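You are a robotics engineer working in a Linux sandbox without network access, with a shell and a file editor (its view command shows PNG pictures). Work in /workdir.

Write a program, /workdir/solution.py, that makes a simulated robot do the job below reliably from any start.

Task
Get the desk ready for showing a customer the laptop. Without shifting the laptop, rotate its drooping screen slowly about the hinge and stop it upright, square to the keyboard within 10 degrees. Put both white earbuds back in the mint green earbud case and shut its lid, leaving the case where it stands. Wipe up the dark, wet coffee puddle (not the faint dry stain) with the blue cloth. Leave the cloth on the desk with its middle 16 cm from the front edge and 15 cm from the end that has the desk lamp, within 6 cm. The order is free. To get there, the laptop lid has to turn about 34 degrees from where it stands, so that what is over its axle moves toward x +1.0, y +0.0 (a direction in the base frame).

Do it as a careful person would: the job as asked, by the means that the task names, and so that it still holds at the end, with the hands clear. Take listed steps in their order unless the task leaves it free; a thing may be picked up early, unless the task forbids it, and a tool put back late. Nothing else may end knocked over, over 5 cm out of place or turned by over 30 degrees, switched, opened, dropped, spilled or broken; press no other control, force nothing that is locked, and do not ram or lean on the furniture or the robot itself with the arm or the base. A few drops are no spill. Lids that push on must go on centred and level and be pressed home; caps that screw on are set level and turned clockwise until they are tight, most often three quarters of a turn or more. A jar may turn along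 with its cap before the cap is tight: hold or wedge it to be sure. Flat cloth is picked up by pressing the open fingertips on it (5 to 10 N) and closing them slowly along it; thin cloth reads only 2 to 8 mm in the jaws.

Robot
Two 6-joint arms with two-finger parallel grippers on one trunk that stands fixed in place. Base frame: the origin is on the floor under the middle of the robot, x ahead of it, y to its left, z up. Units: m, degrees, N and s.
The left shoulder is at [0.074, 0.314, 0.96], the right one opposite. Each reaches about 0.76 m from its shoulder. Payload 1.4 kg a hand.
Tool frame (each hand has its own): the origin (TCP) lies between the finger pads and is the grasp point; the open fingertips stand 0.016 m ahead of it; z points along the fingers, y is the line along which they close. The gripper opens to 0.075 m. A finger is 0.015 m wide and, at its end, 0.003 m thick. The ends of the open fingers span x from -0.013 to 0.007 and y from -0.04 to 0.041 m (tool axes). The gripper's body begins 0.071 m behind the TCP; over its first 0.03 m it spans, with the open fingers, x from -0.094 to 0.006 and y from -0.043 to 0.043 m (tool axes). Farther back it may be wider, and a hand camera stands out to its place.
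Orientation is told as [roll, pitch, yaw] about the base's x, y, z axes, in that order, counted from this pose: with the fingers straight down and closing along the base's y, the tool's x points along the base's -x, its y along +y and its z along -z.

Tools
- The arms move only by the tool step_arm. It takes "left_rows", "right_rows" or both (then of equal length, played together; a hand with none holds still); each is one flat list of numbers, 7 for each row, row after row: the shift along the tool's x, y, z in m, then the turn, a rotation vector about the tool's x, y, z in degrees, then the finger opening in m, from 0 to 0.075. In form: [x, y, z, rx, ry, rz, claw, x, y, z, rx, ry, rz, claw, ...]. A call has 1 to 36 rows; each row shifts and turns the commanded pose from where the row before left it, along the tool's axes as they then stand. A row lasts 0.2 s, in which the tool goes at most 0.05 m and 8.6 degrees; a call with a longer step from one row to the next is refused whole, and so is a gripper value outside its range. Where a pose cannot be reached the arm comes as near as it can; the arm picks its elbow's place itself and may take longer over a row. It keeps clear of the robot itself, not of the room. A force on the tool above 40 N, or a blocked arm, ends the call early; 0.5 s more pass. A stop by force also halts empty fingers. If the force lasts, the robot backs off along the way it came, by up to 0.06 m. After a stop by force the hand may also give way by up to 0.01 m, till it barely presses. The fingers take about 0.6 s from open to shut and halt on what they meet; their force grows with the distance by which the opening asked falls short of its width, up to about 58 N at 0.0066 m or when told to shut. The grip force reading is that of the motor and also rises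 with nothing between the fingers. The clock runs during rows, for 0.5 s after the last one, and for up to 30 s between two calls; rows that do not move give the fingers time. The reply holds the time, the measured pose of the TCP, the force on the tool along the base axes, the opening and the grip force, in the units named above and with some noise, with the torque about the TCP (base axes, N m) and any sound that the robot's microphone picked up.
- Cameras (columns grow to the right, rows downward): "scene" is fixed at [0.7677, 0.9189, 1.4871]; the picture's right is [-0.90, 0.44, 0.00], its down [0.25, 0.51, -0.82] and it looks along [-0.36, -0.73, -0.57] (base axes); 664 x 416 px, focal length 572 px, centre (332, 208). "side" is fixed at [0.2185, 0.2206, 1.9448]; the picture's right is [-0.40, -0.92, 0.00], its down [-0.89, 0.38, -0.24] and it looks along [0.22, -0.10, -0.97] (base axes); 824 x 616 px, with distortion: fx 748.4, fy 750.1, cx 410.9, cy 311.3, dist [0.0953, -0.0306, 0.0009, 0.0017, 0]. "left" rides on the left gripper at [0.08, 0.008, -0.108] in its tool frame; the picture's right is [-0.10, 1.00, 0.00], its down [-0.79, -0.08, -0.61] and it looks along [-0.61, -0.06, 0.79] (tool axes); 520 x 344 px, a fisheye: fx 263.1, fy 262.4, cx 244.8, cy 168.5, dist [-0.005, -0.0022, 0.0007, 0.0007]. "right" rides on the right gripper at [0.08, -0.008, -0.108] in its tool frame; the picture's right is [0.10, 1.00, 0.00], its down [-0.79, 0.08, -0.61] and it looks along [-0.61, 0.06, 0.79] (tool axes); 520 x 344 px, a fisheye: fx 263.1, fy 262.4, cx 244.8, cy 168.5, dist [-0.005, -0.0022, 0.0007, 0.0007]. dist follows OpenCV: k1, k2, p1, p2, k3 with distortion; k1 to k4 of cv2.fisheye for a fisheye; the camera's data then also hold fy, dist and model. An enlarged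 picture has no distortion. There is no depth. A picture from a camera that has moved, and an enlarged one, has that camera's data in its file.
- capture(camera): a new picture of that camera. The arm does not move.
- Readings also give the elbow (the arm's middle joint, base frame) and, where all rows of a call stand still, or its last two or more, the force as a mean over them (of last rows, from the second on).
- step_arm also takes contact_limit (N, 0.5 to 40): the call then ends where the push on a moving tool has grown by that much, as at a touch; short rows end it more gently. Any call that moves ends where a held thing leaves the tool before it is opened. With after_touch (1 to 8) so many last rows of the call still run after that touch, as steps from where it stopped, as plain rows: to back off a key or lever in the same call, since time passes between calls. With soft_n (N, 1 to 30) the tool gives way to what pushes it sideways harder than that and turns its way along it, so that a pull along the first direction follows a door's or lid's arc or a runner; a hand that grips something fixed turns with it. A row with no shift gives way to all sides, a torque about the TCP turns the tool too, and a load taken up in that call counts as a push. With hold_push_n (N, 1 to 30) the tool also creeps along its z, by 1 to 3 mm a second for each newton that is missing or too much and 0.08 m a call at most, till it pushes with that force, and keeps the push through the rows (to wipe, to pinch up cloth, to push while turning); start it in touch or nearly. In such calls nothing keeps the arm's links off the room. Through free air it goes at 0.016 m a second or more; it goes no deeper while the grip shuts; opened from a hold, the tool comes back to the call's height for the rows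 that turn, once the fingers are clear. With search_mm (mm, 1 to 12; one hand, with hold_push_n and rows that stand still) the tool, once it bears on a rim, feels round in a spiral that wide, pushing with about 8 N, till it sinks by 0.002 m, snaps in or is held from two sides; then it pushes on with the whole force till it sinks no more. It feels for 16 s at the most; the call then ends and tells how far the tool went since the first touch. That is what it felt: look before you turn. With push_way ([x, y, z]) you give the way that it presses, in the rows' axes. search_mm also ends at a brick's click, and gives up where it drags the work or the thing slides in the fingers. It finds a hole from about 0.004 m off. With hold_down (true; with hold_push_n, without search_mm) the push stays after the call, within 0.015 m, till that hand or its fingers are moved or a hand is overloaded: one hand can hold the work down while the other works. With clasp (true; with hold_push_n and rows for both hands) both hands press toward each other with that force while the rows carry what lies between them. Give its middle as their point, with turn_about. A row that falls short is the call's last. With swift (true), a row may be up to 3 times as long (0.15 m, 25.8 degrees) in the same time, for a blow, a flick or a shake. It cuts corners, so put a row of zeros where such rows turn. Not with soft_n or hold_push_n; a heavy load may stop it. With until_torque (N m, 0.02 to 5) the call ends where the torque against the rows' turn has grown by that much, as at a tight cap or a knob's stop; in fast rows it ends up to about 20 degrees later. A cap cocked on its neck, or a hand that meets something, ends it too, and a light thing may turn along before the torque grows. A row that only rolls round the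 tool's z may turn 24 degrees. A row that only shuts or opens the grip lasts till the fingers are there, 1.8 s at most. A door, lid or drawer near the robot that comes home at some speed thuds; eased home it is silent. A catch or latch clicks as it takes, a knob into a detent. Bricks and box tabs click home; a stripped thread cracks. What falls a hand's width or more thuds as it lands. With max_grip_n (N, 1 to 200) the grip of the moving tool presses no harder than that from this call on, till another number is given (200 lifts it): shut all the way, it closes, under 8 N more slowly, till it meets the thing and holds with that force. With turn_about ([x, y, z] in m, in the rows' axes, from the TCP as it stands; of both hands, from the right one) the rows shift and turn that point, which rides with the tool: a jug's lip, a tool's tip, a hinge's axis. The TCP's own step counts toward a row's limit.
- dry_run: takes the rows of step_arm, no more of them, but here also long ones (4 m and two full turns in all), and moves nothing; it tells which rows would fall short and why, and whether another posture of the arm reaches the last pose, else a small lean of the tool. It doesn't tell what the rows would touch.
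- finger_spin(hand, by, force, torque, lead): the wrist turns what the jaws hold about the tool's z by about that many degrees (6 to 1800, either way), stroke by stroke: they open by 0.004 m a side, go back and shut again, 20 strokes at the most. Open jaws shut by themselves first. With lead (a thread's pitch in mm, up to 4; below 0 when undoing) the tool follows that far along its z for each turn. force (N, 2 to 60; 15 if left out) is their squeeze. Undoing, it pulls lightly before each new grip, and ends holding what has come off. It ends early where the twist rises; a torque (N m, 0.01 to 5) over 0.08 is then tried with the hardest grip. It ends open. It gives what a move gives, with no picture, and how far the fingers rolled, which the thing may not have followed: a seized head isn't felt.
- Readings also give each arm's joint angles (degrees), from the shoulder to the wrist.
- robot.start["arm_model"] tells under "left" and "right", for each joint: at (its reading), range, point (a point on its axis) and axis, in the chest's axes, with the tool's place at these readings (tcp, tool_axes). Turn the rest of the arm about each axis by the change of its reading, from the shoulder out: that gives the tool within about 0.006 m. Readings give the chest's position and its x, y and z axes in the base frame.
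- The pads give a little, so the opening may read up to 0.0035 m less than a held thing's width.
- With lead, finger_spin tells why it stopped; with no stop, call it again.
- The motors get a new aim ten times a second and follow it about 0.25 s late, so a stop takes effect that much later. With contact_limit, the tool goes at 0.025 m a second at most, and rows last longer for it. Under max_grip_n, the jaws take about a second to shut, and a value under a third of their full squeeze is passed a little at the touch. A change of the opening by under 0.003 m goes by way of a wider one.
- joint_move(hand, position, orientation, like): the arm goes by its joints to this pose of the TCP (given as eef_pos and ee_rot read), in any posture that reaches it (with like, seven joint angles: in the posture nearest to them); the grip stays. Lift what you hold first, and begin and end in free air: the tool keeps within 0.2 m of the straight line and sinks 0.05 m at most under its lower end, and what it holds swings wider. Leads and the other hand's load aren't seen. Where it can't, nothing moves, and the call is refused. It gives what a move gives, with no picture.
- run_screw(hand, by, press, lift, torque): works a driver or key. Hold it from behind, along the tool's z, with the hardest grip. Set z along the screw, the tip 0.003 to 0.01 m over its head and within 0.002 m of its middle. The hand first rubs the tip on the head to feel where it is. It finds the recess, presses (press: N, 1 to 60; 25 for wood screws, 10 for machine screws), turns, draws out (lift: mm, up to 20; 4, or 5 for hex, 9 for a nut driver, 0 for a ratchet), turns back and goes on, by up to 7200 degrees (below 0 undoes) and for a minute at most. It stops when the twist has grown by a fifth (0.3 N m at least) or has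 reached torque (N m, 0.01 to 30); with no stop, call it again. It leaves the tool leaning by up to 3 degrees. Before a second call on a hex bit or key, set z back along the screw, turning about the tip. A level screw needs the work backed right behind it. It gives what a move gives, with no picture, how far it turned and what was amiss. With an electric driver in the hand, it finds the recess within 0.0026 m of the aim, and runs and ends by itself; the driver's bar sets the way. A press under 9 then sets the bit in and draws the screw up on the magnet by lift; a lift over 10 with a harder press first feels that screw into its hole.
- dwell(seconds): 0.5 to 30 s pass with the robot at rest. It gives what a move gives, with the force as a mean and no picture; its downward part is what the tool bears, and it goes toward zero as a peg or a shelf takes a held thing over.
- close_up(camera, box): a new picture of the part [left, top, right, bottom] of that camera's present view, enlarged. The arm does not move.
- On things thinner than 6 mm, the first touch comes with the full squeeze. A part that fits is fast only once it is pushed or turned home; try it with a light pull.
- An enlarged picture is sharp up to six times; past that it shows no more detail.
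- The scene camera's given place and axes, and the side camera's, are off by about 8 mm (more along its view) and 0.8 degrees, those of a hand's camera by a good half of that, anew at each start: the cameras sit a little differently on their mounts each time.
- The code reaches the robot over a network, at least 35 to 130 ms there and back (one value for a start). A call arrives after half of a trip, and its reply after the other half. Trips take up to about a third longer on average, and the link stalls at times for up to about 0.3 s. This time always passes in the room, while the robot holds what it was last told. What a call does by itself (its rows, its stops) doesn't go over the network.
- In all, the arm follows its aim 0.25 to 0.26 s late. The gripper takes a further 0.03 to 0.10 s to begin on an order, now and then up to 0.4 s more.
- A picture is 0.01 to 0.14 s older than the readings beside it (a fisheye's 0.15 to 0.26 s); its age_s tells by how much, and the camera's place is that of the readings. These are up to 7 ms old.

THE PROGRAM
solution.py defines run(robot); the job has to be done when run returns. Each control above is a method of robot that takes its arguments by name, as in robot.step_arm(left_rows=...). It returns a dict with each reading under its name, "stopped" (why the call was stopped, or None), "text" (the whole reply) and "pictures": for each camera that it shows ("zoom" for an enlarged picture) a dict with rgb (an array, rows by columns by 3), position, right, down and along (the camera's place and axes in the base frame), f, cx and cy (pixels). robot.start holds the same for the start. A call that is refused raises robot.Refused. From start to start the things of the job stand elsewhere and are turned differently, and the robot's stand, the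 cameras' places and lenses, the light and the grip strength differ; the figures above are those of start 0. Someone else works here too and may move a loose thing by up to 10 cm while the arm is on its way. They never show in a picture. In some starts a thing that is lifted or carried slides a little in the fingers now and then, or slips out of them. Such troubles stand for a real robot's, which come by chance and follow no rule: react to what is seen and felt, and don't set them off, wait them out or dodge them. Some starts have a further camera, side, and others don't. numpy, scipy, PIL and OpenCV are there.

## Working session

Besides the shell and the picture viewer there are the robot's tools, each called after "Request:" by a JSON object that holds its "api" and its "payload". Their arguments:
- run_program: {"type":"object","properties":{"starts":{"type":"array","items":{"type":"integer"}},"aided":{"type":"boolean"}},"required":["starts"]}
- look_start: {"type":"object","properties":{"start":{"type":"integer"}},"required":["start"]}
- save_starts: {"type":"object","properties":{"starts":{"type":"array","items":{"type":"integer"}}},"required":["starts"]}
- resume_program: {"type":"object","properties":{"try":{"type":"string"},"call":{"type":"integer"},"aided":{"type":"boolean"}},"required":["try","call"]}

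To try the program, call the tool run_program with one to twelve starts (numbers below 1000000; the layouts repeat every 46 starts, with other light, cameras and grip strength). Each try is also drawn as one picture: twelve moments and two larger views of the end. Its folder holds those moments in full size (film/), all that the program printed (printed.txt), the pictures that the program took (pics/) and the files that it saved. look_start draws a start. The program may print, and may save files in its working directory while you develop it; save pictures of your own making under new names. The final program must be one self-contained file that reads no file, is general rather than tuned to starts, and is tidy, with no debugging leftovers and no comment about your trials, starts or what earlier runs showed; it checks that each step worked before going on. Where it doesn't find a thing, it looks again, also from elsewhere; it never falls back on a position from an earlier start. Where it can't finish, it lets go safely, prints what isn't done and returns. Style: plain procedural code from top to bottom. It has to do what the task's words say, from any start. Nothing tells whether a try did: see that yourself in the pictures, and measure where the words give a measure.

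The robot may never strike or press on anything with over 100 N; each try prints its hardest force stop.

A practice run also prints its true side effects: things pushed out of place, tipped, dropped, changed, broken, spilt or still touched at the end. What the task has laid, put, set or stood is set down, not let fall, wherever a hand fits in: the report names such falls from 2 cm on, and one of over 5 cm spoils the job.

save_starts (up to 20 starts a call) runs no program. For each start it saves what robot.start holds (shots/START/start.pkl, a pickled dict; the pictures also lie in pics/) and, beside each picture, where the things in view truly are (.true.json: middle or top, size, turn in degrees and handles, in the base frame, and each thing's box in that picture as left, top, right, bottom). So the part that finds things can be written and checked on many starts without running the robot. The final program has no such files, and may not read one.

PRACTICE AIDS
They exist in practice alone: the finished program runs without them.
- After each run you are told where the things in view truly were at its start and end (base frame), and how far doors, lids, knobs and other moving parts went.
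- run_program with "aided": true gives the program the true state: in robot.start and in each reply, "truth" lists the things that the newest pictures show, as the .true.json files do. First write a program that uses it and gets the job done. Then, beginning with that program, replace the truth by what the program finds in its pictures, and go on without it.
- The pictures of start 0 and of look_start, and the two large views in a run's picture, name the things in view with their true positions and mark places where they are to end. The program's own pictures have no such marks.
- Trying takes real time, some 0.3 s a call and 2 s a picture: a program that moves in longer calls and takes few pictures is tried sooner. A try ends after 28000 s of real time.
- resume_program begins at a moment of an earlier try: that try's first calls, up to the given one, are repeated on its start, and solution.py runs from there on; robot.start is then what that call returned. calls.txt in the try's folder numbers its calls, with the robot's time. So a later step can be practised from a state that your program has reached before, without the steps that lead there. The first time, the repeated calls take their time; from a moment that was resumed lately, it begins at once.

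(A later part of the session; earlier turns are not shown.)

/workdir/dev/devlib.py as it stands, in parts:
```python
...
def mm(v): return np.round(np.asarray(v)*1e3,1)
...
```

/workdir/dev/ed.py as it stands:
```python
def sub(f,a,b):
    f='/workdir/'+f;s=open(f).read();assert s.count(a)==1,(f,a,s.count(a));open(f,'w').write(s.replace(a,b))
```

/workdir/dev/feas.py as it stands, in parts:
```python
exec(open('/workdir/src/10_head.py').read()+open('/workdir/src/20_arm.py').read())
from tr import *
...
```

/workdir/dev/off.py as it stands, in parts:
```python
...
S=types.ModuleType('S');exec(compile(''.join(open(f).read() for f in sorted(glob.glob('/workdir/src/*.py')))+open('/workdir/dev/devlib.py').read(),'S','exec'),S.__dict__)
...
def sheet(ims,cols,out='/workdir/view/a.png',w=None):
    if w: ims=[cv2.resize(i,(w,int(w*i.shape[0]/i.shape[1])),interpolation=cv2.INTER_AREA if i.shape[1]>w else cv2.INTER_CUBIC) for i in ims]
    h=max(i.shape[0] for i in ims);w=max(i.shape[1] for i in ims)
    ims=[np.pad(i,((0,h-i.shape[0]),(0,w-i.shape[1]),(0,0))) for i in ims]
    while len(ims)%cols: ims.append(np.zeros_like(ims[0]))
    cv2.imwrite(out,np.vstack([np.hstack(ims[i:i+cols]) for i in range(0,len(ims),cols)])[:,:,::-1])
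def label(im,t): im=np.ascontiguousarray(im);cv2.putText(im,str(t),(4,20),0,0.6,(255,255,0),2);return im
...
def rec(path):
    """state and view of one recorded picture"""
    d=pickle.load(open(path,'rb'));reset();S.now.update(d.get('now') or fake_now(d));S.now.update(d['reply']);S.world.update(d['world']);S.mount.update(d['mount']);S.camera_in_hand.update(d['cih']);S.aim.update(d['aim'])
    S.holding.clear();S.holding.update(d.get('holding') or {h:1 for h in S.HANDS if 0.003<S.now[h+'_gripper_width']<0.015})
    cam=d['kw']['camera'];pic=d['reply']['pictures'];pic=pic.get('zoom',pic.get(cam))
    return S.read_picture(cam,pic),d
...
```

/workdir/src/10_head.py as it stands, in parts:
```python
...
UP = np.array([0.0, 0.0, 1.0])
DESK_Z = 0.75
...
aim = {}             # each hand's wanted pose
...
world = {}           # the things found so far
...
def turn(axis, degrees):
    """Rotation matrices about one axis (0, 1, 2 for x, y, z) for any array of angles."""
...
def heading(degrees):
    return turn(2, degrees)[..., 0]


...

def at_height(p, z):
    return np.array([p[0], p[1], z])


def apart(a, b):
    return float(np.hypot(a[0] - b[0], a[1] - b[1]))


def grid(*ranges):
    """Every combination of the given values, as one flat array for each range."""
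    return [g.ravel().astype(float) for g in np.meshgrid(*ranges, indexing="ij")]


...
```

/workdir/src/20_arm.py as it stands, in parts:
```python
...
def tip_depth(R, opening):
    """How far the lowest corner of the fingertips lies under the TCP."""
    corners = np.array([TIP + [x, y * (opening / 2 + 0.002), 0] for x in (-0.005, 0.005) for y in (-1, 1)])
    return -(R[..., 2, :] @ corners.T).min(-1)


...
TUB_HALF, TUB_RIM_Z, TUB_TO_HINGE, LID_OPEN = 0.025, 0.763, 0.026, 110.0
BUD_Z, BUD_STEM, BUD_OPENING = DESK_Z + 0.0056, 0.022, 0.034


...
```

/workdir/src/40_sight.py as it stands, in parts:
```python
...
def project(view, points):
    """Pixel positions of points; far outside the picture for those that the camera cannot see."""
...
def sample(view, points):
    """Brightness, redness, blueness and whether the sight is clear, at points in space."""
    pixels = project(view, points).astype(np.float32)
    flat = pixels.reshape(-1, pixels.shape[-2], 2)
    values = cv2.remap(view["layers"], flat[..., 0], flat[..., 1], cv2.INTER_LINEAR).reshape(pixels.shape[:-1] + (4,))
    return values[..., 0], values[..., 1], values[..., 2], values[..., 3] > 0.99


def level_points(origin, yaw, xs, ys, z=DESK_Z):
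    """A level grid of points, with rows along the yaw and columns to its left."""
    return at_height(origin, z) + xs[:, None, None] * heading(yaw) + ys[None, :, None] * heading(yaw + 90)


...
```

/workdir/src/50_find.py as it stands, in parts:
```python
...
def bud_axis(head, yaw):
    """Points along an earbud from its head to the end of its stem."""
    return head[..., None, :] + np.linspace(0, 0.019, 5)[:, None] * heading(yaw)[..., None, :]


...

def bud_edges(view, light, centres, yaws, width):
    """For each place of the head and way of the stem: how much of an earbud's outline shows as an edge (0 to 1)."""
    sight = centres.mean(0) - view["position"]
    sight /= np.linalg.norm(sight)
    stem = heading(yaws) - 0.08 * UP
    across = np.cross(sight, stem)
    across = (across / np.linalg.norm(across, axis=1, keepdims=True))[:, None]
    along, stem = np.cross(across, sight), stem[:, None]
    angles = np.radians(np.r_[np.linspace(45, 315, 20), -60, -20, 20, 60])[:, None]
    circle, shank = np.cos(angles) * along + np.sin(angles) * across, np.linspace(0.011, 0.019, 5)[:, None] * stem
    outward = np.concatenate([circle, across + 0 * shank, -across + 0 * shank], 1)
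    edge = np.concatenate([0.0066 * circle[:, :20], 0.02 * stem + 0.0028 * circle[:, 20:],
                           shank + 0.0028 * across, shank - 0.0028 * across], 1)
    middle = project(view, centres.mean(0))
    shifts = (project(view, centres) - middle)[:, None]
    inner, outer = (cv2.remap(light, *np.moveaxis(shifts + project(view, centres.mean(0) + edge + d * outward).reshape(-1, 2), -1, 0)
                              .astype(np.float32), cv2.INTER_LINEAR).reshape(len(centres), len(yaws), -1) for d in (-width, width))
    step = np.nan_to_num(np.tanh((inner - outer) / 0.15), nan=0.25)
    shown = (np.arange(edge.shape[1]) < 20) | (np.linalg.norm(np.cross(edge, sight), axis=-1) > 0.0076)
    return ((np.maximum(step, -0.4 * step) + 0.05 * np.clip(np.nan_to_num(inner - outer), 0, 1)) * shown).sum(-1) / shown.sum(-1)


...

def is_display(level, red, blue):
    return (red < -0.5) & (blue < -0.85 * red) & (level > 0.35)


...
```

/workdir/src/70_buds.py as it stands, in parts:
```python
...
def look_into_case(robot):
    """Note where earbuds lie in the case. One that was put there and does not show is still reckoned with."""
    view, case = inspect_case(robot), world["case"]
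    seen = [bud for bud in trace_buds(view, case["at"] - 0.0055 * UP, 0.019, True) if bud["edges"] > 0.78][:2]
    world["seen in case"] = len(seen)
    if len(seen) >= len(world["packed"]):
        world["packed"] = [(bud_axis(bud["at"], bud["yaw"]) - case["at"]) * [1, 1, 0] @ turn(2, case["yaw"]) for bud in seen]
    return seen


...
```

View /workdir/view/a.png

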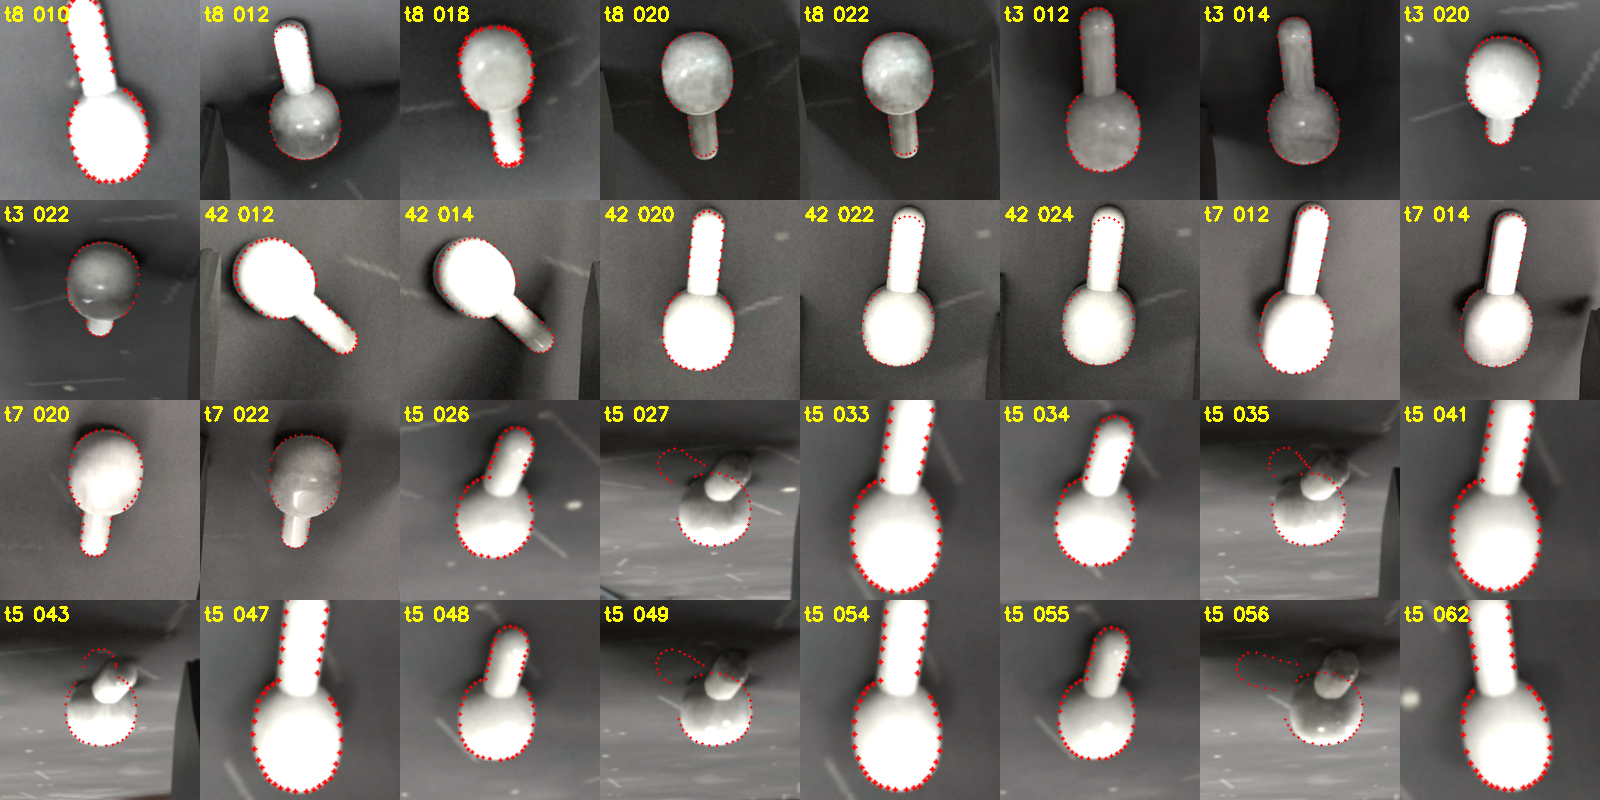

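```bash
cd /workdir && cat dev/ed.py dev/t11.py && python3 - <<'EOF'
import sys;sys.path.insert(0,'dev')
from ed import sub
s=open('src/50_find.py').read()
a=s.index('def bud_edges(');b=s.index('def is_display(')
new='''def bud_outline(sight, yaws):
    """For each way of the stem: points round an earbud, the head's first, their normals, and which of them show."""
    R = turn(2, yaws)
    stem = R[:, None, :, 0]
    across = unit(np.cross(sight, stem))
    along = np.cross(across, unit(sight))
    angles = np.radians(np.arange(0, 360, 15))[:, None]
    circle = np.cos(angles) * along + np.sin(angles) * across
    bulge = circle @ R * BUD_HEAD
    extent = np.linalg.norm(bulge, 1.8, axis=-1)
    head = np.sign(bulge) * np.abs(bulge / extent[..., None]) ** 0.8 * BUD_HEAD @ R.transpose(0, 2, 1)
    normals, lengths = circle[:, [6] * 5 + [18] * 5 + [-4, -2, 0, 2, 4]], np.linspace(0.009, 0.0182, 5)
    axis = np.r_[lengths, lengths, [lengths[-1]] * 5][:, None] * stem - 0.003 * UP
    rod = axis + 0.0025 * normals
    from_axis = np.linalg.norm(np.cross(head[:, :, None] - axis[:, None, :5], unit(sight)), axis=-1).min(-1)
    outside = (rod @ circle.transpose(0, 2, 1) - extent[:, None]).max(-1)
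    shown = np.hstack([(from_axis > 0.0036) & (np.cos(angles.T) < 0.9), outside > 0.0008])
    return np.hstack([head, rod]), np.hstack([circle, normals]), shown


def bud_edges(view, light, centres, yaws, width):
    """For each place of the head and way of the stem: how much of an earbud's outline shows as an edge (0 to 1)."""
    middle = centres.mean(0)
    edge, outward, shown = bud_outline(middle - view["position"], yaws)
    scale = np.linalg.norm(middle - view["position"]) / np.linalg.norm(centres - view["position"], axis=1)
    sides = []
    for offset in (-width, width):
        shape = (project(view, middle + edge + offset * outward) - project(view, middle)).reshape(-1, 2)
        pixels = (project(view, centres)[:, None] + scale[:, None, None] * shape).astype(np.float32)
        sides.append(cv2.remap(light, pixels, None, cv2.INTER_LINEAR).reshape(len(centres), len(yaws), -1))
    step = np.nan_to_num(sides[0] - sides[1], nan=0.04)
    return ((np.tanh(np.maximum(step, -0.3 * step) / 0.15).clip(0, 1 - 0.6 * (step < 0)) + 0.05 * step.clip(0, 1)) * shown).sum(-1) / shown.sum(-1)


def trace_buds(view, near, reach, yaws=np.arange(0, 360, 10), in_case=False):
    """The earbuds near a place, the plainest first, by their outline, which shows even in the hand's shadow.
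    On the desk they stand out by being lighter, in the case by being less green."""
    red, green = np.moveaxis(np.log(cv2.GaussianBlur(view["rgb"][..., :2].astype(np.float32), (0, 0), 1.2) + 6), -1, 0)
    light = np.where(view["clear"] > 0, 2 * (red - green) if in_case else red, np.nan)
    span, found = np.arange(-reach, reach, 0.001), []
    centres = level_points(near, 0, span, span, near[2])
    edges = bud_edges(view, light, centres.reshape(-1, 3), yaws, 0.0016).reshape(len(span), len(span), -1)
    peaks = np.argwhere(edges == ndimage.maximum_filter(edges, 3))
    for i, j, k in peaks[np.argsort(-edges[tuple(peaks.T)])[:25]]:
        around = centres[i, j] + np.stack(grid(np.arange(-6, 7) * 0.0003, np.arange(-6, 7) * 0.0003, [0]), -1)
        turns = yaws[k] + np.arange(-12, 13, 2)
        fine = bud_edges(view, light, around, turns, 0.0009)
        i, j = np.unravel_index(fine.argmax(), fine.shape)
        greenness = -sample(view, bud_axis(around[i], turns[j]))[1].mean()
        found.append(dict(at=around[i], yaw=turns[j], edges=fine.max() - in_case * max(greenness - 0.06, 0)))
    found.sort(key=lambda bud: -bud["edges"])
    return [bud for i, bud in enumerate(found) if all(apart(bud["at"], other["at"]) > 0.008 for other in found[:i])]


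def range_bud(view, bud, z, doubt):
    """The middle of an earbud's head. How far off it is follows from its size, and from a height known within doubt."""
    sight = bud["at"] - view["position"]
    for span in (0.0016, 0.0009):
        edge, outward, shown = (a[0, :24] for a in bud_outline(sight, [bud["yaw"]]))
        steps = np.arange(-span, span, 0.00003)
        level, _, _, clear = sample(view, view["position"] + sight + edge + steps[:, None, None] * outward)
        slope = np.abs(ndimage.gaussian_filter1d(level, 6, 0, order=1)) / (level.mean(0) + 0.05)
        used = shown & clear.all(0) & (slope.max(0) > 0.004)
        terms = 1000 * np.column_stack([outward, (edge * outward).sum(1)])[used]
        off = 1000 * steps[slope.argmax(0)][used]
        fit = least_squares(lambda x: np.append(terms @ x - off, x[3]), np.zeros(4), loss="cauchy", f_scale=0.2, x_scale=0.001)
        sight = (sight + fit.x[:3]) / (1 + fit.x[3])
    sharp = np.sum(np.abs(fit.fun[:-1]) < 0.3)
    by_size, by_height = (min(sharp / 16, 1) ** 2 / 0.018) ** 2, (sight[2] / doubt) ** 2
    return view["position"] + sight * (by_size + by_height * (z - view["position"][2]) / sight[2]) / (by_size + by_height)


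'''
open('src/50_find.py','w').write(s[:a]+new+s[b:])
sub('src/10_head.py','def at_height(','''def unit(v):
    return v / np.linalg.norm(v, axis=-1, keepdims=True)


def at_height(''')
sub('src/20_arm.py','BUD_Z, BUD_STEM, BUD_OPENING = DESK_Z + 0.0056, 0.022, 0.034','''BUD_Z, BUD_STEM, BUD_OPENING = DESK_Z + 0.0056, 0.022, 0.034
BUD_HEAD = np.array([0.0069, 0.006, 0.0059])''')
sub('src/70_buds.py','0.019, True) if','0.019, in_case=True) if')
EOF
cat > dev/t20.py <<'EOF'
from off import *
import time
ims=[]
for run in sys.argv[2:]:
  prev=None;lasttag=None
  for f in sorted(glob.glob(f'/workdir/runs/{run}/rec*.pkl')):
    v,d=rec(f)
    first=lasttag!='see_bud';lasttag=d['tag']
    if d['tag']!='see_bud': continue
    h=v['camera'];p,R,w=v['hand'];low=p[2]-S.tip_depth(R,w)
    touch=low<0.7585 or (S.aim[h][0][2]-S.tip_depth(R,w)<0.757)
    t=time.time()
    if first: k=S.world['buds'][0];found=S.trace_buds(v,S.at_height(k['at'],S.BUD_Z),0.045)
    else: k=prev;found=S.trace_buds(v,k['at'],0.02,k['yaw']+np.arange(-30,31,10))
    b=found[0];t=time.time()-t
    sz=S.range_bud(v,b,0.75,1.)
    z,doubt=(low+0.0052,0.0013) if touch else (k['at'][2],0.006)
    at=S.range_bud(v,b,z,doubt);s=at-v['position'];D=np.linalg.norm(s)
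    print(run[4:],f[-7:-4],'T' if touch else '-','el %.0f'%np.degrees(np.arcsin(-s[2]/D)),'ed %.2f/%.2f yaw %.0f'%(b['edges'],found[1]['edges'] if len(found)>1 else 0,b['yaw']),'size',S.mm(sz),'fused',S.mm(at),'z %.1f'%(z*1e3),'%.1fs'%t)
    prev=dict(b,at=at)
    im=np.ascontiguousarray(np.clip(v['rgb']*1.3,0,255).astype(np.uint8));e,o,ok=S.bud_outline(s,[b['yaw']])
    for pt in S.project(v,sz+e[ok]): cv2.circle(im,(int(round(pt[0])),int(round(pt[1]))),1,(255,0,0),-1)
    c=S.project(v,at+0.006*S.heading(b['yaw'])).astype(int);n=int(0.017*v['f']/D);im=np.pad(im,((n,n),(n,n),(0,0)))[max(c[1],0):c[1]+2*n,max(c[0],0):c[0]+2*n]
    if im.size: ims.append(label(cv2.resize(im,(200,200)),run[-2:]+' '+f[-7:-4]))
sheet(ims[-int(sys.argv[1]):],8)
EOF
python3 dev/t20.py 40 021_start8 022_start3 022_start42 022_start7 022_start5
```

```text
def sub(f,a,b):
    f='/workdir/'+f;s=open(f).read();assert s.count(a)==1,(f,a,s.count(a));open(f,'w').write(s.replace(a,b))
from off import *
T=[]
for f in sorted(sum([glob.glob(f'/workdir/runs/{r}*/rec*.pkl') for r in sys.argv[1:]],[])):
    d=pickle.load(open(f,'rb'))
    if d['tag']!='see_bud': continue
    v,d=rec(f);k=d['world']['buds'][0];p,R=S.measured(v['camera'])
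    z=S.BUD_Z if p[2]>0.776 else p[2]-S.tip_depth(R,0.034)+0.0056
    r=S.trace_buds(v,S.at_height(k['at'],z),0.045 if p[2]>.82 else 0.025 if p[2]>.776 else 0.015)
    o=[b['edges'] for b in r[1:] if S.apart(b['at'],r[0]['at'])>0.012]+[0]
    T.append((r[0]['edges'],o[0]))
    if r[0]['edges']<0.98 or o[0]>0.7: print(f[14:],S.desc(r[0]),'other %.2f'%o[0],'known yaw %.0f'%k['yaw'])
print(len(T),np.percentile(T,[0,50,100],axis=0))
start8 010 - el 52 ed 1.05/0.59 yaw 210 size [654.5 136.6 643.1] fused [621.3 124.1 688.1] z 755.6 1.7s
start8 011 - el 44 ed 0.69/0.62 yaw 212 size [561.7 102.7 750. ] fused [618.6 130.6 688.1] z 688.1 0.3s
start8 012 T el 37 ed 0.78/0.56 yaw 214 size [560.1 102.4 750. ] fused [550.3  97.9 758.2] z 758.2 0.4s
start8 013 T el 34 ed 1.05/0.53 yaw 212 size [982.7 307.2 437. ] fused [561.1 103.4 758.4] z 758.5 0.4s
start8 018 - el 59 ed 1.04/0.78 yaw 256 size [ 376.9 -174.1  609.3] fused [401.9 -89.7 755.6] z 755.6 2.1s
start8 019 - el 56 ed 1.04/0.48 yaw 256 size [ 393.8 -106.2  730.9] fused [398.1 -89.9 755.4] z 755.6 0.1s
start8 020 T el 52 ed 1.04/0.52 yaw 256 size [409.2 -35.6 823.3] fused [399.3 -84.7 758.8] z 758.4 0.1s
start8 021 T el 52 ed 1.05/0.55 yaw 256 size [ 371.4 -228.1  570.5] fused [400.4 -83.8 758.6] z 758.6 0.2s
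start8 022 T el 51 ed 1.05/0.56 yaw 256 size [ 396.1 -102.3  736. ] fused [399.7 -85.7 757.1] z 758.8 0.2s
start3 011 - el -57 ed 1.05/0.70 yaw 138 size [ 266.1  320.4 1334.9] fused [449.  178.1 978.7] z 755.6 1.5s
start3 012 - el -61 ed 0.00/0.00 yaw 96 size [554.  162.8 750. ] fused [427.2 156.3 978.7] z 978.7 0.2s
start3 013 T el 57 ed 0.00/0.00 yaw 54 size [542.7 187.9 750. ] fused [541.2 187.3 752.5] z 752.5 0.2s
start3 014 T el 75 ed 0.00/0.00 yaw 12 size [520.  165.6 750. ] fused [519.4 165.5 752.6] z 752.6 0.2s
start3 019 - el 50 ed 1.05/0.54 yaw 78 size [532.9 135.  638.6] fused [523.1  76.5 710.1] z 755.6 1.3s
start3 020 - el 39 ed 0.80/0.48 yaw 70 size [591.7 286.9 545.3] fused [538.4 104.2 699.4] z 710.1 0.2s
start3 021 T el 34 ed 0.85/0.53 yaw 54 size [ 470.8 -127.6  865.2] fused [484.9 -81.4 832.4] z 755.8 0.2s
start3 022 T el 27 ed 0.37/0.00 yaw 82 size [509.6  87.8 750. ] fused [508.1  76.2 755.9] z 755.9 0.2s
start42 011 - el 68 ed 1.04/0.59 yaw 128 size [ 253.2 -308.5  926.1] fused [ 252.4 -307.7  923.2] z 755.6 1.4s
start42 012 - el -9 ed 0.00/0.00 yaw 86 size [633.1 677.5 750. ] fused [ 230.6 -329.5  923.2] z 923.2 0.2s
start42 013 T el 26 ed 0.00/0.00 yaw 44 size [419.2 -65.  750. ] fused [413.6 -72.5 754.6] z 754.6 0.2s
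start42 014 T el 28 ed 0.00/0.00 yaw 2 size [396.8 -87.4 750. ] fused [391.6 -94.7 754.8] z 754.8 0.2s
start42 019 - el 58 ed 1.05/0.60 yaw 210 size [ 344.  -265.9  810.9] fused [ 371.4 -245.8  755.7] z 755.6 1.3s
start42 020 - el 49 ed 1.05/0.43 yaw 210 size [ 375.9 -240.9  750. ] fused [ 371.8 -243.6  755.7] z 755.7 0.2s
start42 021 T el 44 ed 1.05/0.48 yaw 210 size [ 555.5 -137.7  547.9] fused [ 371.7 -248.   753.7] z 754.1 0.2s
start42 022 T el 45 ed 1.05/0.58 yaw 210 size [ 360.1 -253.4  769.4] fused [ 372.9 -245.   754.1] z 754.1 0.3s
start42 023 T el 46 ed 1.05/0.50 yaw 210 size [ 374.1 -245.5  750. ] fused [ 370.6 -247.8  754.3] z 754.3 0.3s
start42 024 T el 44 ed 1.05/0.61 yaw 210 size [700.6 -36.2 370.8] fused [ 371.4 -245.6  753.6] z 754.1 0.2s
start7 011 - el 57 ed 1.05/0.58 yaw 262 size [ 429.8 -290.9  819.1] fused [ 446.7 -252.8  755.7] z 755.6 1.5s
start7 012 - el 53 ed 1.05/0.44 yaw 262 size [ 442.  -251.4  750. ] fused [ 442.  -255.8  755.7] z 755.7 0.3s
start7 013 T el 47 ed 1.05/0.48 yaw 264 size [ 439.4 -275.5  775.2] fused [ 440.4 -258.8  757.5] z 757.4 0.2s
start7 014 T el 46 ed 1.05/0.51 yaw 264 size [ 432.6 -501.9 1007.5] fused [ 438.  -303.5  803.8] z 757.6 0.2s
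start7 019 - el 60 ed 1.05/0.51 yaw 114 size [ 351.5 -238.2  750. ] fused [ 352.1 -241.3  755.6] z 755.6 1.5s
start7 020 - el 52 ed 1.04/0.39 yaw 114 size [204.6  -3.5 400.9] fused [ 302.3 -165.5  639.9] z 755.6 0.2s
start7 021 T el 46 ed 0.70/0.00 yaw 126 size [ 343.9 -242.9  750. ] fused [ 347.4 -249.   757.4] z 757.4 0.2s
start7 022 T el 45 ed 1.03/0.63 yaw 114 size [-2947.6  5506.3 -5929.7] fused [ 349.4 -246.3  757.4] z 757.5 0.2s
start5 011 - el 64 ed 1.04/0.58 yaw 242 size [ 432.1 -179.   849.2] fused [ 433.4 -176.3  843.2] z 755.6 1.4s
start5 012 - el 39 ed 0.56/0.54 yaw 252 size [ 423.1 -192.8  850.4] fused [ 426.7 -184.5  843.2] z 843.2 0.2s
start5 013 T el 26 ed 0.33/0.29 yaw 254 size [448.6 -19.3 750. ] fused [447.9 -22.3 751.5] z 751.5 0.2s
start5 014 T el 30 ed 0.24/0.00 yaw 260 size [429.1 -41.2 750. ] fused [428.8 -44.1 751.6] z 751.6 0.2s
start5 019 - el 43 ed 1.02/0.81 yaw 172 size [624.9  14.8 750. ] fused [619.   13.5 755.6] z 755.6 2.2s
start5 020 - el 27 ed 1.04/0.48 yaw 172 size [630.4  18.1 750. ] fused [619.5  17.4 755.6] z 755.6 0.4s
start5 021 T el 14 ed 0.62/0.62 yaw 160 size [622.2   8.8 750. ] fused [634.1   9.  747.1] z 747.1 0.4s
start5 022 T el 15 ed 0.74/0.00 yaw 164 size [612.3  12.1 750. ] fused [624.   12.9 746.8] z 746.8 0.3s
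start5 025 - el 43 ed 0.87/0.83 yaw 172 size [619.1  14.  750. ] fused [613.3  12.4 755.6] z 755.6 2.2s
start5 026 - el 26 ed 0.92/0.55 yaw 174 size [705.2  21.3 707.6] fused [607.1  14.8 755.1] z 755.6 0.3s
start5 027 T el 11 ed 0.67/0.65 yaw 142 size [645.6   1.9 750. ] fused [662.1   1.7 746.8] z 746.8 0.4s
start5 028 T el 11 ed 0.60/0.54 yaw 126 size [641.8   6.7 750. ] fused [656.7   6.2 747. ] z 747.0 0.3s
start5 029 T el 12 ed 0.57/0.50 yaw 118 size [2100.5  -38.7  449.8] fused [657.8   4.6 746.6] z 746.6 0.3s
start5 030 T el 11 ed 0.56/0.52 yaw 128 size [663.    9.2 746.8] fused [661.6   9.3 747.1] z 747.1 0.3s
start5 033 - el 41 ed 1.03/0.80 yaw 180 size [623.9  25.3 750. ] fused [617.8  23.7 755.6] z 755.6 2.3s
start5 034 - el 30 ed 0.89/0.47 yaw 180 size [673.2  31.9 716.5] fused [665.9  30.7 720.8] z 755.6 0.4s
start5 035 T el 16 ed 0.62/0.57 yaw 164 size [1177.6  160.5  575.1] fused [600.8  23.1 745.3] z 746.0 0.3s
start5 036 T el 15 ed 0.59/0.57 yaw 198 size [602.5  26.3 750. ] fused [618.4  29.5 745.7] z 745.7 0.4s
start5 037 T el 14 ed 0.81/0.65 yaw 178 size [608.7  22.6 750. ] fused [624.3  25.  746.1] z 746.1 0.3s
start5 038 T el 14 ed 0.75/0.66 yaw 178 size [919.5  78.3 668.8] fused [623.7  24.  745.7] z 745.7 0.4s
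start5 041 - el 23 ed 0.98/0.80 yaw 178 size [769.1  33.  750. ] fused [755.8  30.9 755.6] z 755.6 2.3s
start5 042 - el 14 ed 0.70/0.58 yaw 146 size [835.6  29.5 737.9] fused [788.6  26.2 749.8] z 755.6 0.3s
start5 043 T el 6 ed 0.80/0.76 yaw 116 size [-5319.1  -774.8  1374.9] fused [848.   48.2 747.1] z 746.5 0.4s
start5 044 T el 6 ed 0.79/0.77 yaw 142 size [835.6  42.5 750. ] fused [875.9  46.7 746. ] z 746.0 0.4s
start5 047 - el 41 ed 1.01/0.81 yaw 184 size [625.6  28.2 750. ] fused [619.4  26.2 755.6] z 755.6 1.9s
start5 048 - el 27 ed 0.87/0.59 yaw 188 size [712.8  48.8 701.6] fused [687.4  43.  714.6] z 755.6 0.3s
start5 049 T el 17 ed 0.68/0.54 yaw 146 size [585.   20.8 750. ] fused [597.9  24.1 746. ] z 746.0 0.2s
start5 050 T el 15 ed 0.59/0.53 yaw 106 size [600.7  33.8 750. ] fused [616.4  38.3 745.6] z 745.6 0.2s
start5 051 T el 13 ed 0.67/0.66 yaw 64 size [589.9  38.2 758.5] fused [627.1  47.6 749.8] z 745.9 0.2s
start5 054 - el 41 ed 0.98/0.80 yaw 184 size [626.4  28.9 750. ] fused [620.2  26.9 755.6] z 755.6 1.4s
start5 055 - el 27 ed 0.96/0.56 yaw 186 size [757.3  62.  679.9] fused [617.4  28.7 752. ] z 755.6 0.2s
start5 056 T el 14 ed 0.67/0.64 yaw 176 size [612.3  21.9 750. ] fused [627.9  25.3 745.9] z 745.9 0.2s
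start5 057 T el 14 ed 0.66/0.00 yaw 174 size [599.7  22.4 754.3] fused [632.   28.5 745.9] z 745.8 0.2s
start5 058 T el 14 ed 0.76/0.54 yaw 184 size [608.6  25.9 750. ] fused [624.5  29.1 745.8] z 745.8 0.3s
start5 059 T el 14 ed 0.74/0.74 yaw 184 size [584.2  25.8 756.3] fused [622.2  31.3 746.5] z 745.9 0.3s
start5 062 - el 40 ed 0.99/0.81 yaw 190 size [743.8  71.9 656. ] fused [711.5  63.7 683.9] z 755.6 1.7s
start5 063 - el 26 ed 0.41/0.26 yaw 226 size [681.2  61.6 708.2] fused [722.6  78.9 686.1] z 683.9 0.2s
start5 064 T el 20 ed 0.50/0.41 yaw 192 size [570.1  23.7 750. ] fused [583.3  29.7 744.7] z 744.7 0.2s
start5 065 T el 23 ed 0.57/0.52 yaw 198 size [563.5   7.6 750. ] fused [576.   10.5 744.5] z 744.5 0.4s
start5 066 T el 23 ed 0.66/0.52 yaw 200 size [566.7   6.  750. ] fused [580.6   9.3 744.1] z 744.1 0.5s
start5 067 T el 22 ed 0.64/0.50 yaw 202 size [565.6   3.3 750. ] fused [579.    6.9 744.3] z 744.3 0.4s
```

View /workdir/view/a.png

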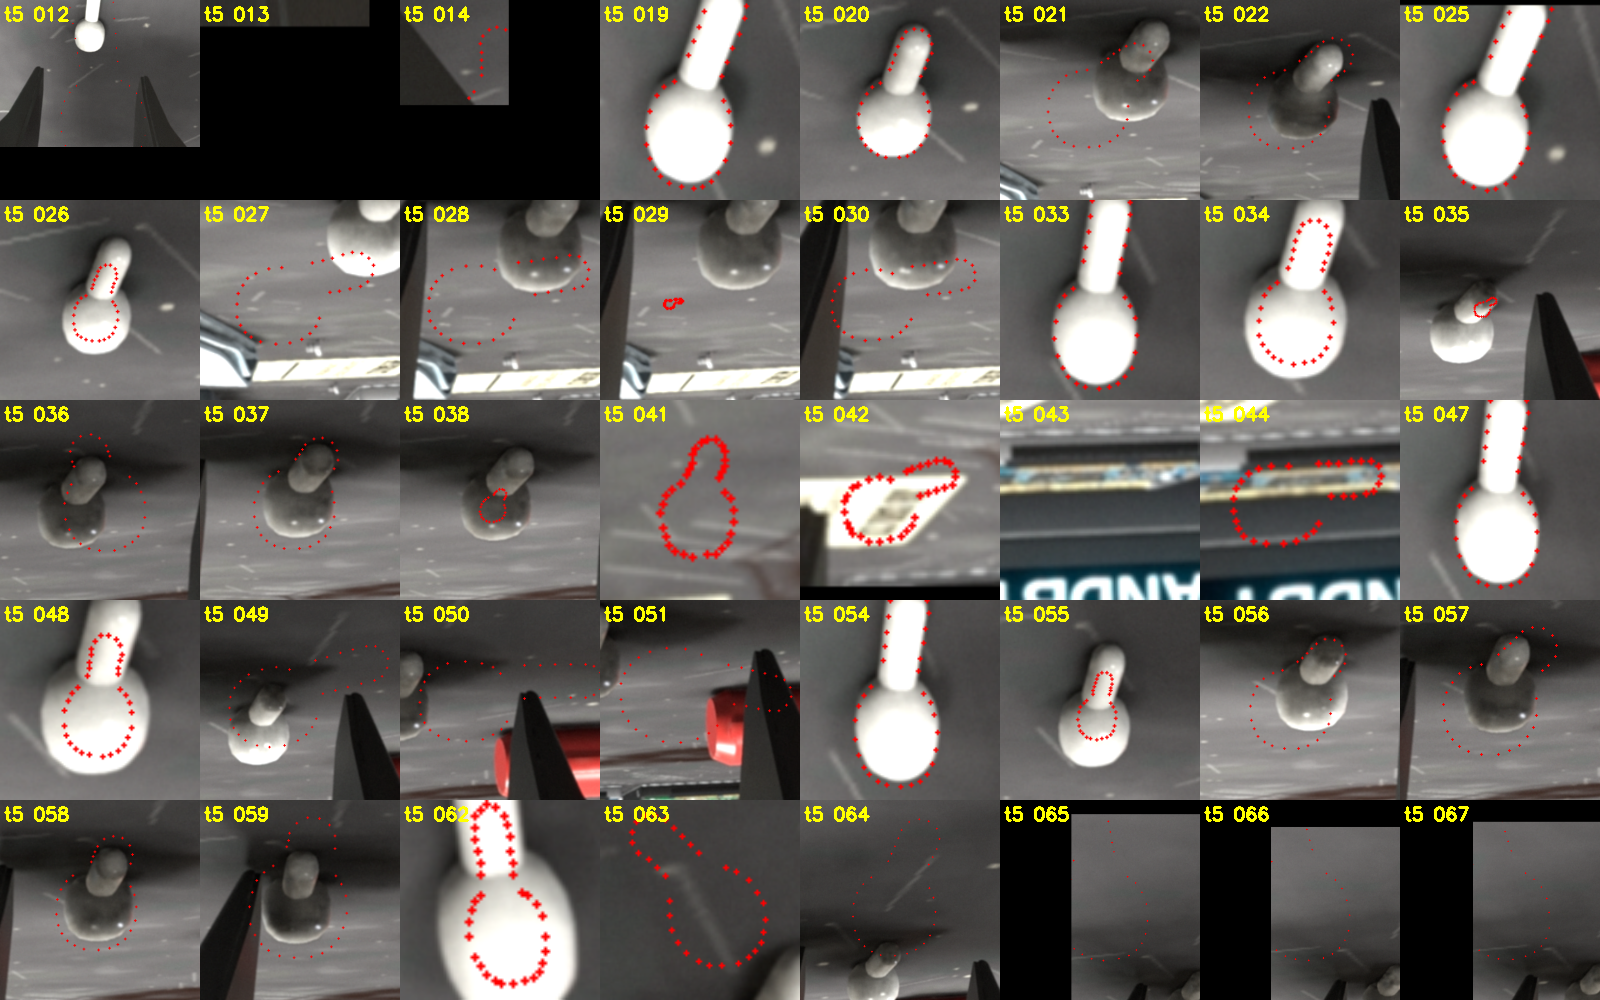

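```bash
cd /workdir && python3 - <<'EOF'
import sys;sys.path.insert(0,'dev')
from ed import sub
sub('src/50_find.py','''        terms = 1000 * np.column_stack([outward, (edge * outward).sum(1)])[used]
        off = 1000 * steps[slope.argmax(0)][used]
        fit = least_squares(lambda x: np.append(terms @ x - off, x[3]), np.zeros(4), loss="cauchy", f_scale=0.2, x_scale=0.001)
        sight = (sight + fit.x[:3]) / (1 + fit.x[3])
    sharp = np.sum(np.abs(fit.fun[:-1]) < 0.3)
''','''        plane = outward[[0, 6]]
        terms = np.column_stack([outward @ plane.T, (edge * outward).sum(1) / 0.006])[used]
        off = 1000 * steps[slope.argmax(0)][used]
        fit = least_squares(lambda x: np.append(terms @ x - off, 0.1 * x), np.zeros(3), loss="cauchy", f_scale=0.2)
        sight = (sight + fit.x[:2] @ plane / 1000) / (1 + fit.x[2] / 6)
    sharp = np.sum(np.abs(fit.fun[:-3]) < 0.3)
''')
EOF
python3 dev/t20.py 40 021_start8 022_start3 022_start42 022_start7 022_start5
```

```text
start8 010 - el 52 ed 1.05/0.59 yaw 210 size [564.6 102.6 764.9] fused [565.8 103.1 763.3] z 755.6 1.4s
start8 011 - el 41 ed 1.05/0.48 yaw 212 size [562.1 103.7 761.6] fused [562.  103.7 761.8] z 763.3 0.2s
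start8 012 T el 34 ed 1.05/0.64 yaw 210 size [559.9 103.8 760.2] fused [561.4 104.5 759.1] z 758.2 0.2s
start8 013 T el 34 ed 1.05/0.54 yaw 212 size [559.9 103.7 760.3] fused [561.2 104.4 759.3] z 758.5 0.2s
start8 018 - el 59 ed 1.04/0.78 yaw 256 size [404.  -82.5 767.6] fused [403.6 -84.  765. ] z 755.6 1.3s
start8 019 - el 56 ed 1.05/0.49 yaw 256 size [401.3 -81.4 765. ] fused [401.3 -81.4 765. ] z 765.0 0.2s
start8 020 T el 52 ed 1.05/0.58 yaw 258 size [400.  -81.  762.9] fused [399.5 -83.4 759.7] z 758.4 0.2s
start8 021 T el 52 ed 1.05/0.56 yaw 256 size [401.1 -79.9 763.1] fused [400.6 -82.3 759.9] z 758.6 0.1s
start8 022 T el 51 ed 1.05/0.59 yaw 256 size [401.2 -80.3 763.3] fused [400.6 -82.8 760.1] z 758.8 0.2s
start3 011 - el 57 ed 1.05/0.70 yaw 138 size [564.5  88.3 753.7] fused [564.3  88.4 754.1] z 755.6 2.4s
start3 012 - el 48 ed 1.05/0.57 yaw 140 size [570.1  91.7 754.2] fused [570.1  91.7 754.2] z 754.1 0.4s
start3 013 T el 39 ed 1.05/0.50 yaw 140 size [571.9  90.2 753.1] fused [572.2  89.9 752.8] z 752.5 0.4s
start3 014 T el 41 ed 1.05/0.56 yaw 142 size [573.4  89.1 754. ] fused [574.1  88.4 753.1] z 752.6 0.3s
start3 019 - el 50 ed 1.05/0.54 yaw 78 size [516.8  38.6 756.4] fused [516.9  38.7 756.3] z 755.6 2.4s
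start3 020 - el 39 ed 1.05/0.55 yaw 78 size [517.1  35.3 758.3] fused [517.1  35.5 758.1] z 756.3 0.3s
start3 021 T el 32 ed 1.01/0.60 yaw 80 size [518.5  33.  756.9] fused [518.7  34.  756.2] z 755.8 0.4s
start3 022 T el 33 ed 1.03/0.53 yaw 80 size [517.8  34.4 757.2] fused [518.1  35.5 756.5] z 755.9 0.4s
start42 011 - el 68 ed 1.04/0.59 yaw 128 size [ 203.8 -259.2  756.3] fused [ 203.7 -259.1  756. ] z 755.6 1.4s
start42 012 - el 69 ed 1.05/0.44 yaw 126 size [ 203.  -258.9  756.1] fused [ 202.9 -258.9  756.1] z 756.0 0.2s
start42 013 T el 66 ed 0.98/0.63 yaw 122 size [ 201.9 -257.   750.6] fused [ 202.8 -258.   753.8] z 754.6 0.3s
start42 014 T el 67 ed 1.05/0.56 yaw 124 size [ 201.9 -257.1  751.6] fused [ 202.6 -258.   754.2] z 754.8 0.3s
start42 019 - el 59 ed 1.05/0.60 yaw 210 size [ 369.2 -247.   758.3] fused [ 369.5 -246.7  757.7] z 755.6 1.9s
start42 020 - el 50 ed 1.05/0.45 yaw 210 size [ 369.3 -247.4  757.3] fused [ 369.2 -247.4  757.4] z 757.7 0.4s
start42 021 T el 44 ed 1.05/0.55 yaw 208 size [ 371.1 -248.3  754.3] fused [ 371.2 -248.2  754.1] z 754.1 0.4s
start42 022 T el 46 ed 1.05/0.58 yaw 210 size [ 369.2 -247.1  755.9] fused [ 370.2 -246.5  754.7] z 754.1 0.4s
start42 023 T el 46 ed 1.05/0.50 yaw 210 size [ 368.6 -249.5  757. ] fused [ 370.1 -248.5  755.2] z 754.3 0.2s
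start42 024 T el 44 ed 1.05/0.47 yaw 210 size [ 371.3 -245.8  753.8] fused [ 371.  -245.9  754. ] z 754.1 0.2s
start7 011 - el 57 ed 1.05/0.58 yaw 262 size [ 444.8 -259.1  763.6] fused [ 445.2 -258.2  762. ] z 755.6 1.5s
start7 012 - el 53 ed 1.05/0.42 yaw 264 size [ 442.2 -259.6  760.6] fused [ 442.2 -259.7  760.7] z 762.0 0.2s
start7 013 T el 47 ed 1.05/0.51 yaw 262 size [ 439.4 -259.9  758.8] fused [ 439.5 -259.1  757.9] z 757.4 0.2s
start7 014 T el 46 ed 1.05/0.52 yaw 264 size [ 439.2 -259.4  758.6] fused [ 439.2 -258.7  758. ] z 757.6 0.2s
start7 019 - el 61 ed 1.05/0.51 yaw 114 size [ 353.2 -245.3  762.1] fused [ 353.  -244.2  760.2] z 755.6 1.4s
start7 020 - el 52 ed 1.04/0.42 yaw 114 size [ 351.7 -247.2  760.5] fused [ 351.6 -247.2  760.5] z 760.2 0.2s
start7 021 T el 46 ed 1.03/0.50 yaw 112 size [ 350.1 -247.1  758.8] fused [ 349.7 -246.4  757.9] z 757.4 0.2s
start7 022 T el 45 ed 1.03/0.45 yaw 114 size [ 350.  -247.3  758.5] fused [ 349.7 -246.7  757.8] z 757.5 0.2s
start5 011 - el 64 ed 1.04/0.58 yaw 242 size [ 452.7 -137.3  755.6] fused [ 452.7 -137.3  755.6] z 755.6 1.8s
start5 012 - el 50 ed 1.05/0.52 yaw 242 size [ 454.5 -137.   754. ] fused [ 454.4 -137.2  754.3] z 755.6 0.3s
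start5 013 T el 42 ed 1.02/0.57 yaw 240 size [ 455.1 -135.5  753.7] fused [ 455.9 -134.1  752.2] z 751.5 0.3s
start5 014 T el 45 ed 1.05/0.59 yaw 240 size [ 456.2 -134.9  754.1] fused [ 456.9 -133.4  752.4] z 751.6 0.3s
start5 019 - el 43 ed 1.02/0.81 yaw 172 size [625.4  15.1 748.5] fused [624.5  14.9 749.3] z 755.6 1.4s
start5 020 - el 27 ed 1.04/0.48 yaw 174 size [625.2  17.8 752.2] fused [625.5  17.8 752. ] z 749.3 0.1s
start5 021 T el 15 ed 0.67/0.60 yaw 154 size [655.6  10.7 738.3] fused [623.4  10.  746.9] z 747.1 0.2s
start5 022 T el 16 ed 0.75/0.51 yaw 164 size [634.2  16.2 742.7] fused [630.2  15.8 743.8] z 746.8 0.2s
start5 025 - el 43 ed 0.87/0.83 yaw 172 size [622.2  14.9 746.5] fused [621.1  14.6 747.5] z 755.6 1.2s
start5 026 - el 26 ed 1.04/0.60 yaw 174 size [622.2  15.9 747.8] fused [622.3  15.9 747.8] z 747.5 0.2s
start5 027 T el 14 ed 0.82/0.64 yaw 210 size [621.3  14.2 743.9] fused [616.9  13.9 745. ] z 746.8 0.2s
start5 028 T el 14 ed 0.85/0.56 yaw 170 size [629.3  16.4 744.3] fused [626.1  16.4 745.1] z 747.0 0.2s
start5 029 T el 14 ed 0.83/0.61 yaw 170 size [629.8  15.3 744. ] fused [627.2  15.3 744.7] z 746.6 0.2s
start5 030 T el 14 ed 0.83/0.67 yaw 168 size [628.7  16.3 745.2] fused [626.8  16.3 745.7] z 747.1 0.2s
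start5 033 - el 42 ed 1.03/0.80 yaw 180 size [624.9  25.5 748.2] fused [624.   25.2 749.1] z 755.6 1.4s
start5 034 - el 30 ed 1.04/0.54 yaw 178 size [623.4  23.7 745.8] fused [623.   23.7 746. ] z 749.1 0.2s
start5 035 T el 15 ed 0.87/0.58 yaw 212 size [624.7  24.6 742.9] fused [621.5  23.9 743.8] z 746.0 0.2s
start5 036 T el 15 ed 0.80/0.00 yaw 178 size [632.3  26.  743.2] fused [628.7  25.4 744.1] z 745.7 0.2s
start5 037 T el 14 ed 0.83/0.67 yaw 178 size [629.4  26.4 743.7] fused [627.   26.  744.3] z 746.1 0.2s
start5 038 T el 15 ed 0.81/0.66 yaw 176 size [631.   25.8 743.2] fused [628.5  25.4 743.9] z 745.7 0.2s
start5 041 - el 41 ed 0.98/0.80 yaw 178 size [625.5  25.4 747.8] fused [624.5  25.1 748.6] z 755.6 1.5s
start5 042 - el 30 ed 1.01/0.46 yaw 178 size [622.7  23.5 743.6] fused [622.2  23.4 743.9] z 748.6 0.2s
start5 043 T el 14 ed 0.90/0.58 yaw 178 size [626.3  26.  742.6] fused [621.9  25.2 743.7] z 746.5 0.2s
start5 044 T el 14 ed 0.84/0.63 yaw 176 size [631.6  25.6 743.6] fused [629.2  25.3 744.3] z 746.0 0.2s
start5 047 - el 41 ed 1.01/0.81 yaw 184 size [626.6  28.8 748.2] fused [625.7  28.5 749. ] z 755.6 1.4s
start5 048 - el 27 ed 1.04/0.52 yaw 184 size [625.1  28.5 746.5] fused [624.8  28.5 746.7] z 749.0 0.2s
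start5 049 T el 15 ed 0.86/0.59 yaw 220 size [635.3  30.5 741. ] fused [627.1  28.6 743.2] z 746.0 0.2s
start5 050 T el 15 ed 0.74/0.63 yaw 180 size [631.9  29.4 743.3] fused [627.5  28.4 744.5] z 745.6 0.2s
start5 051 T el 14 ed 0.72/0.64 yaw 202 size [628.8  36.8 745.9] fused [628.7  36.8 745.9] z 745.9 0.2s
start5 054 - el 41 ed 0.98/0.80 yaw 184 size [627.1  29.4 748.2] fused [626.3  29.1 749. ] z 755.6 1.3s
start5 055 - el 26 ed 1.04/0.53 yaw 184 size [626.9  30.4 749. ] fused [627.   30.4 749. ] z 749.0 0.2s
start5 056 T el 14 ed 0.68/0.53 yaw 188 size [624.3  28.9 746.4] fused [625.6  29.2 746. ] z 745.9 0.2s
start5 057 T el 15 ed 0.66/0.00 yaw 174 size [640.5  31.7 741.2] fused [631.3  29.9 743.7] z 745.8 0.2s
start5 058 T el 15 ed 0.74/0.60 yaw 186 size [632.5  31.2 743.1] fused [629.3  30.6 743.9] z 745.8 0.2s
start5 059 T el 14 ed 0.74/0.72 yaw 184 size [629.2  32.  744.6] fused [627.4  31.7 745.1] z 745.9 0.2s
start5 062 - el 40 ed 0.99/0.81 yaw 190 size [636.9  44.8 748.3] fused [636.   44.5 749.1] z 755.6 1.5s
start5 063 - el 21 ed 1.03/0.00 yaw 188 size [637.5  47.1 748. ] fused [637.4  47.1 748.1] z 749.1 0.1s
start5 064 T el 15 ed 0.75/0.72 yaw 218 size [633.5  45.5 742.7] fused [631.6  44.7 743.3] z 744.7 0.2s
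start5 065 T el 14 ed 0.79/0.72 yaw 186 size [640.7  48.3 742. ] fused [637.8  47.2 742.8] z 744.5 0.2s
start5 066 T el 14 ed 0.77/0.73 yaw 184 size [646.5  46.9 740.2] fused [638.9  44.  742.3] z 744.1 0.2s
start5 067 T el 14 ed 0.80/0.71 yaw 188 size [640.4  44.4 741.8] fused [637.5  43.3 742.6] z 744.3 0.2s
```

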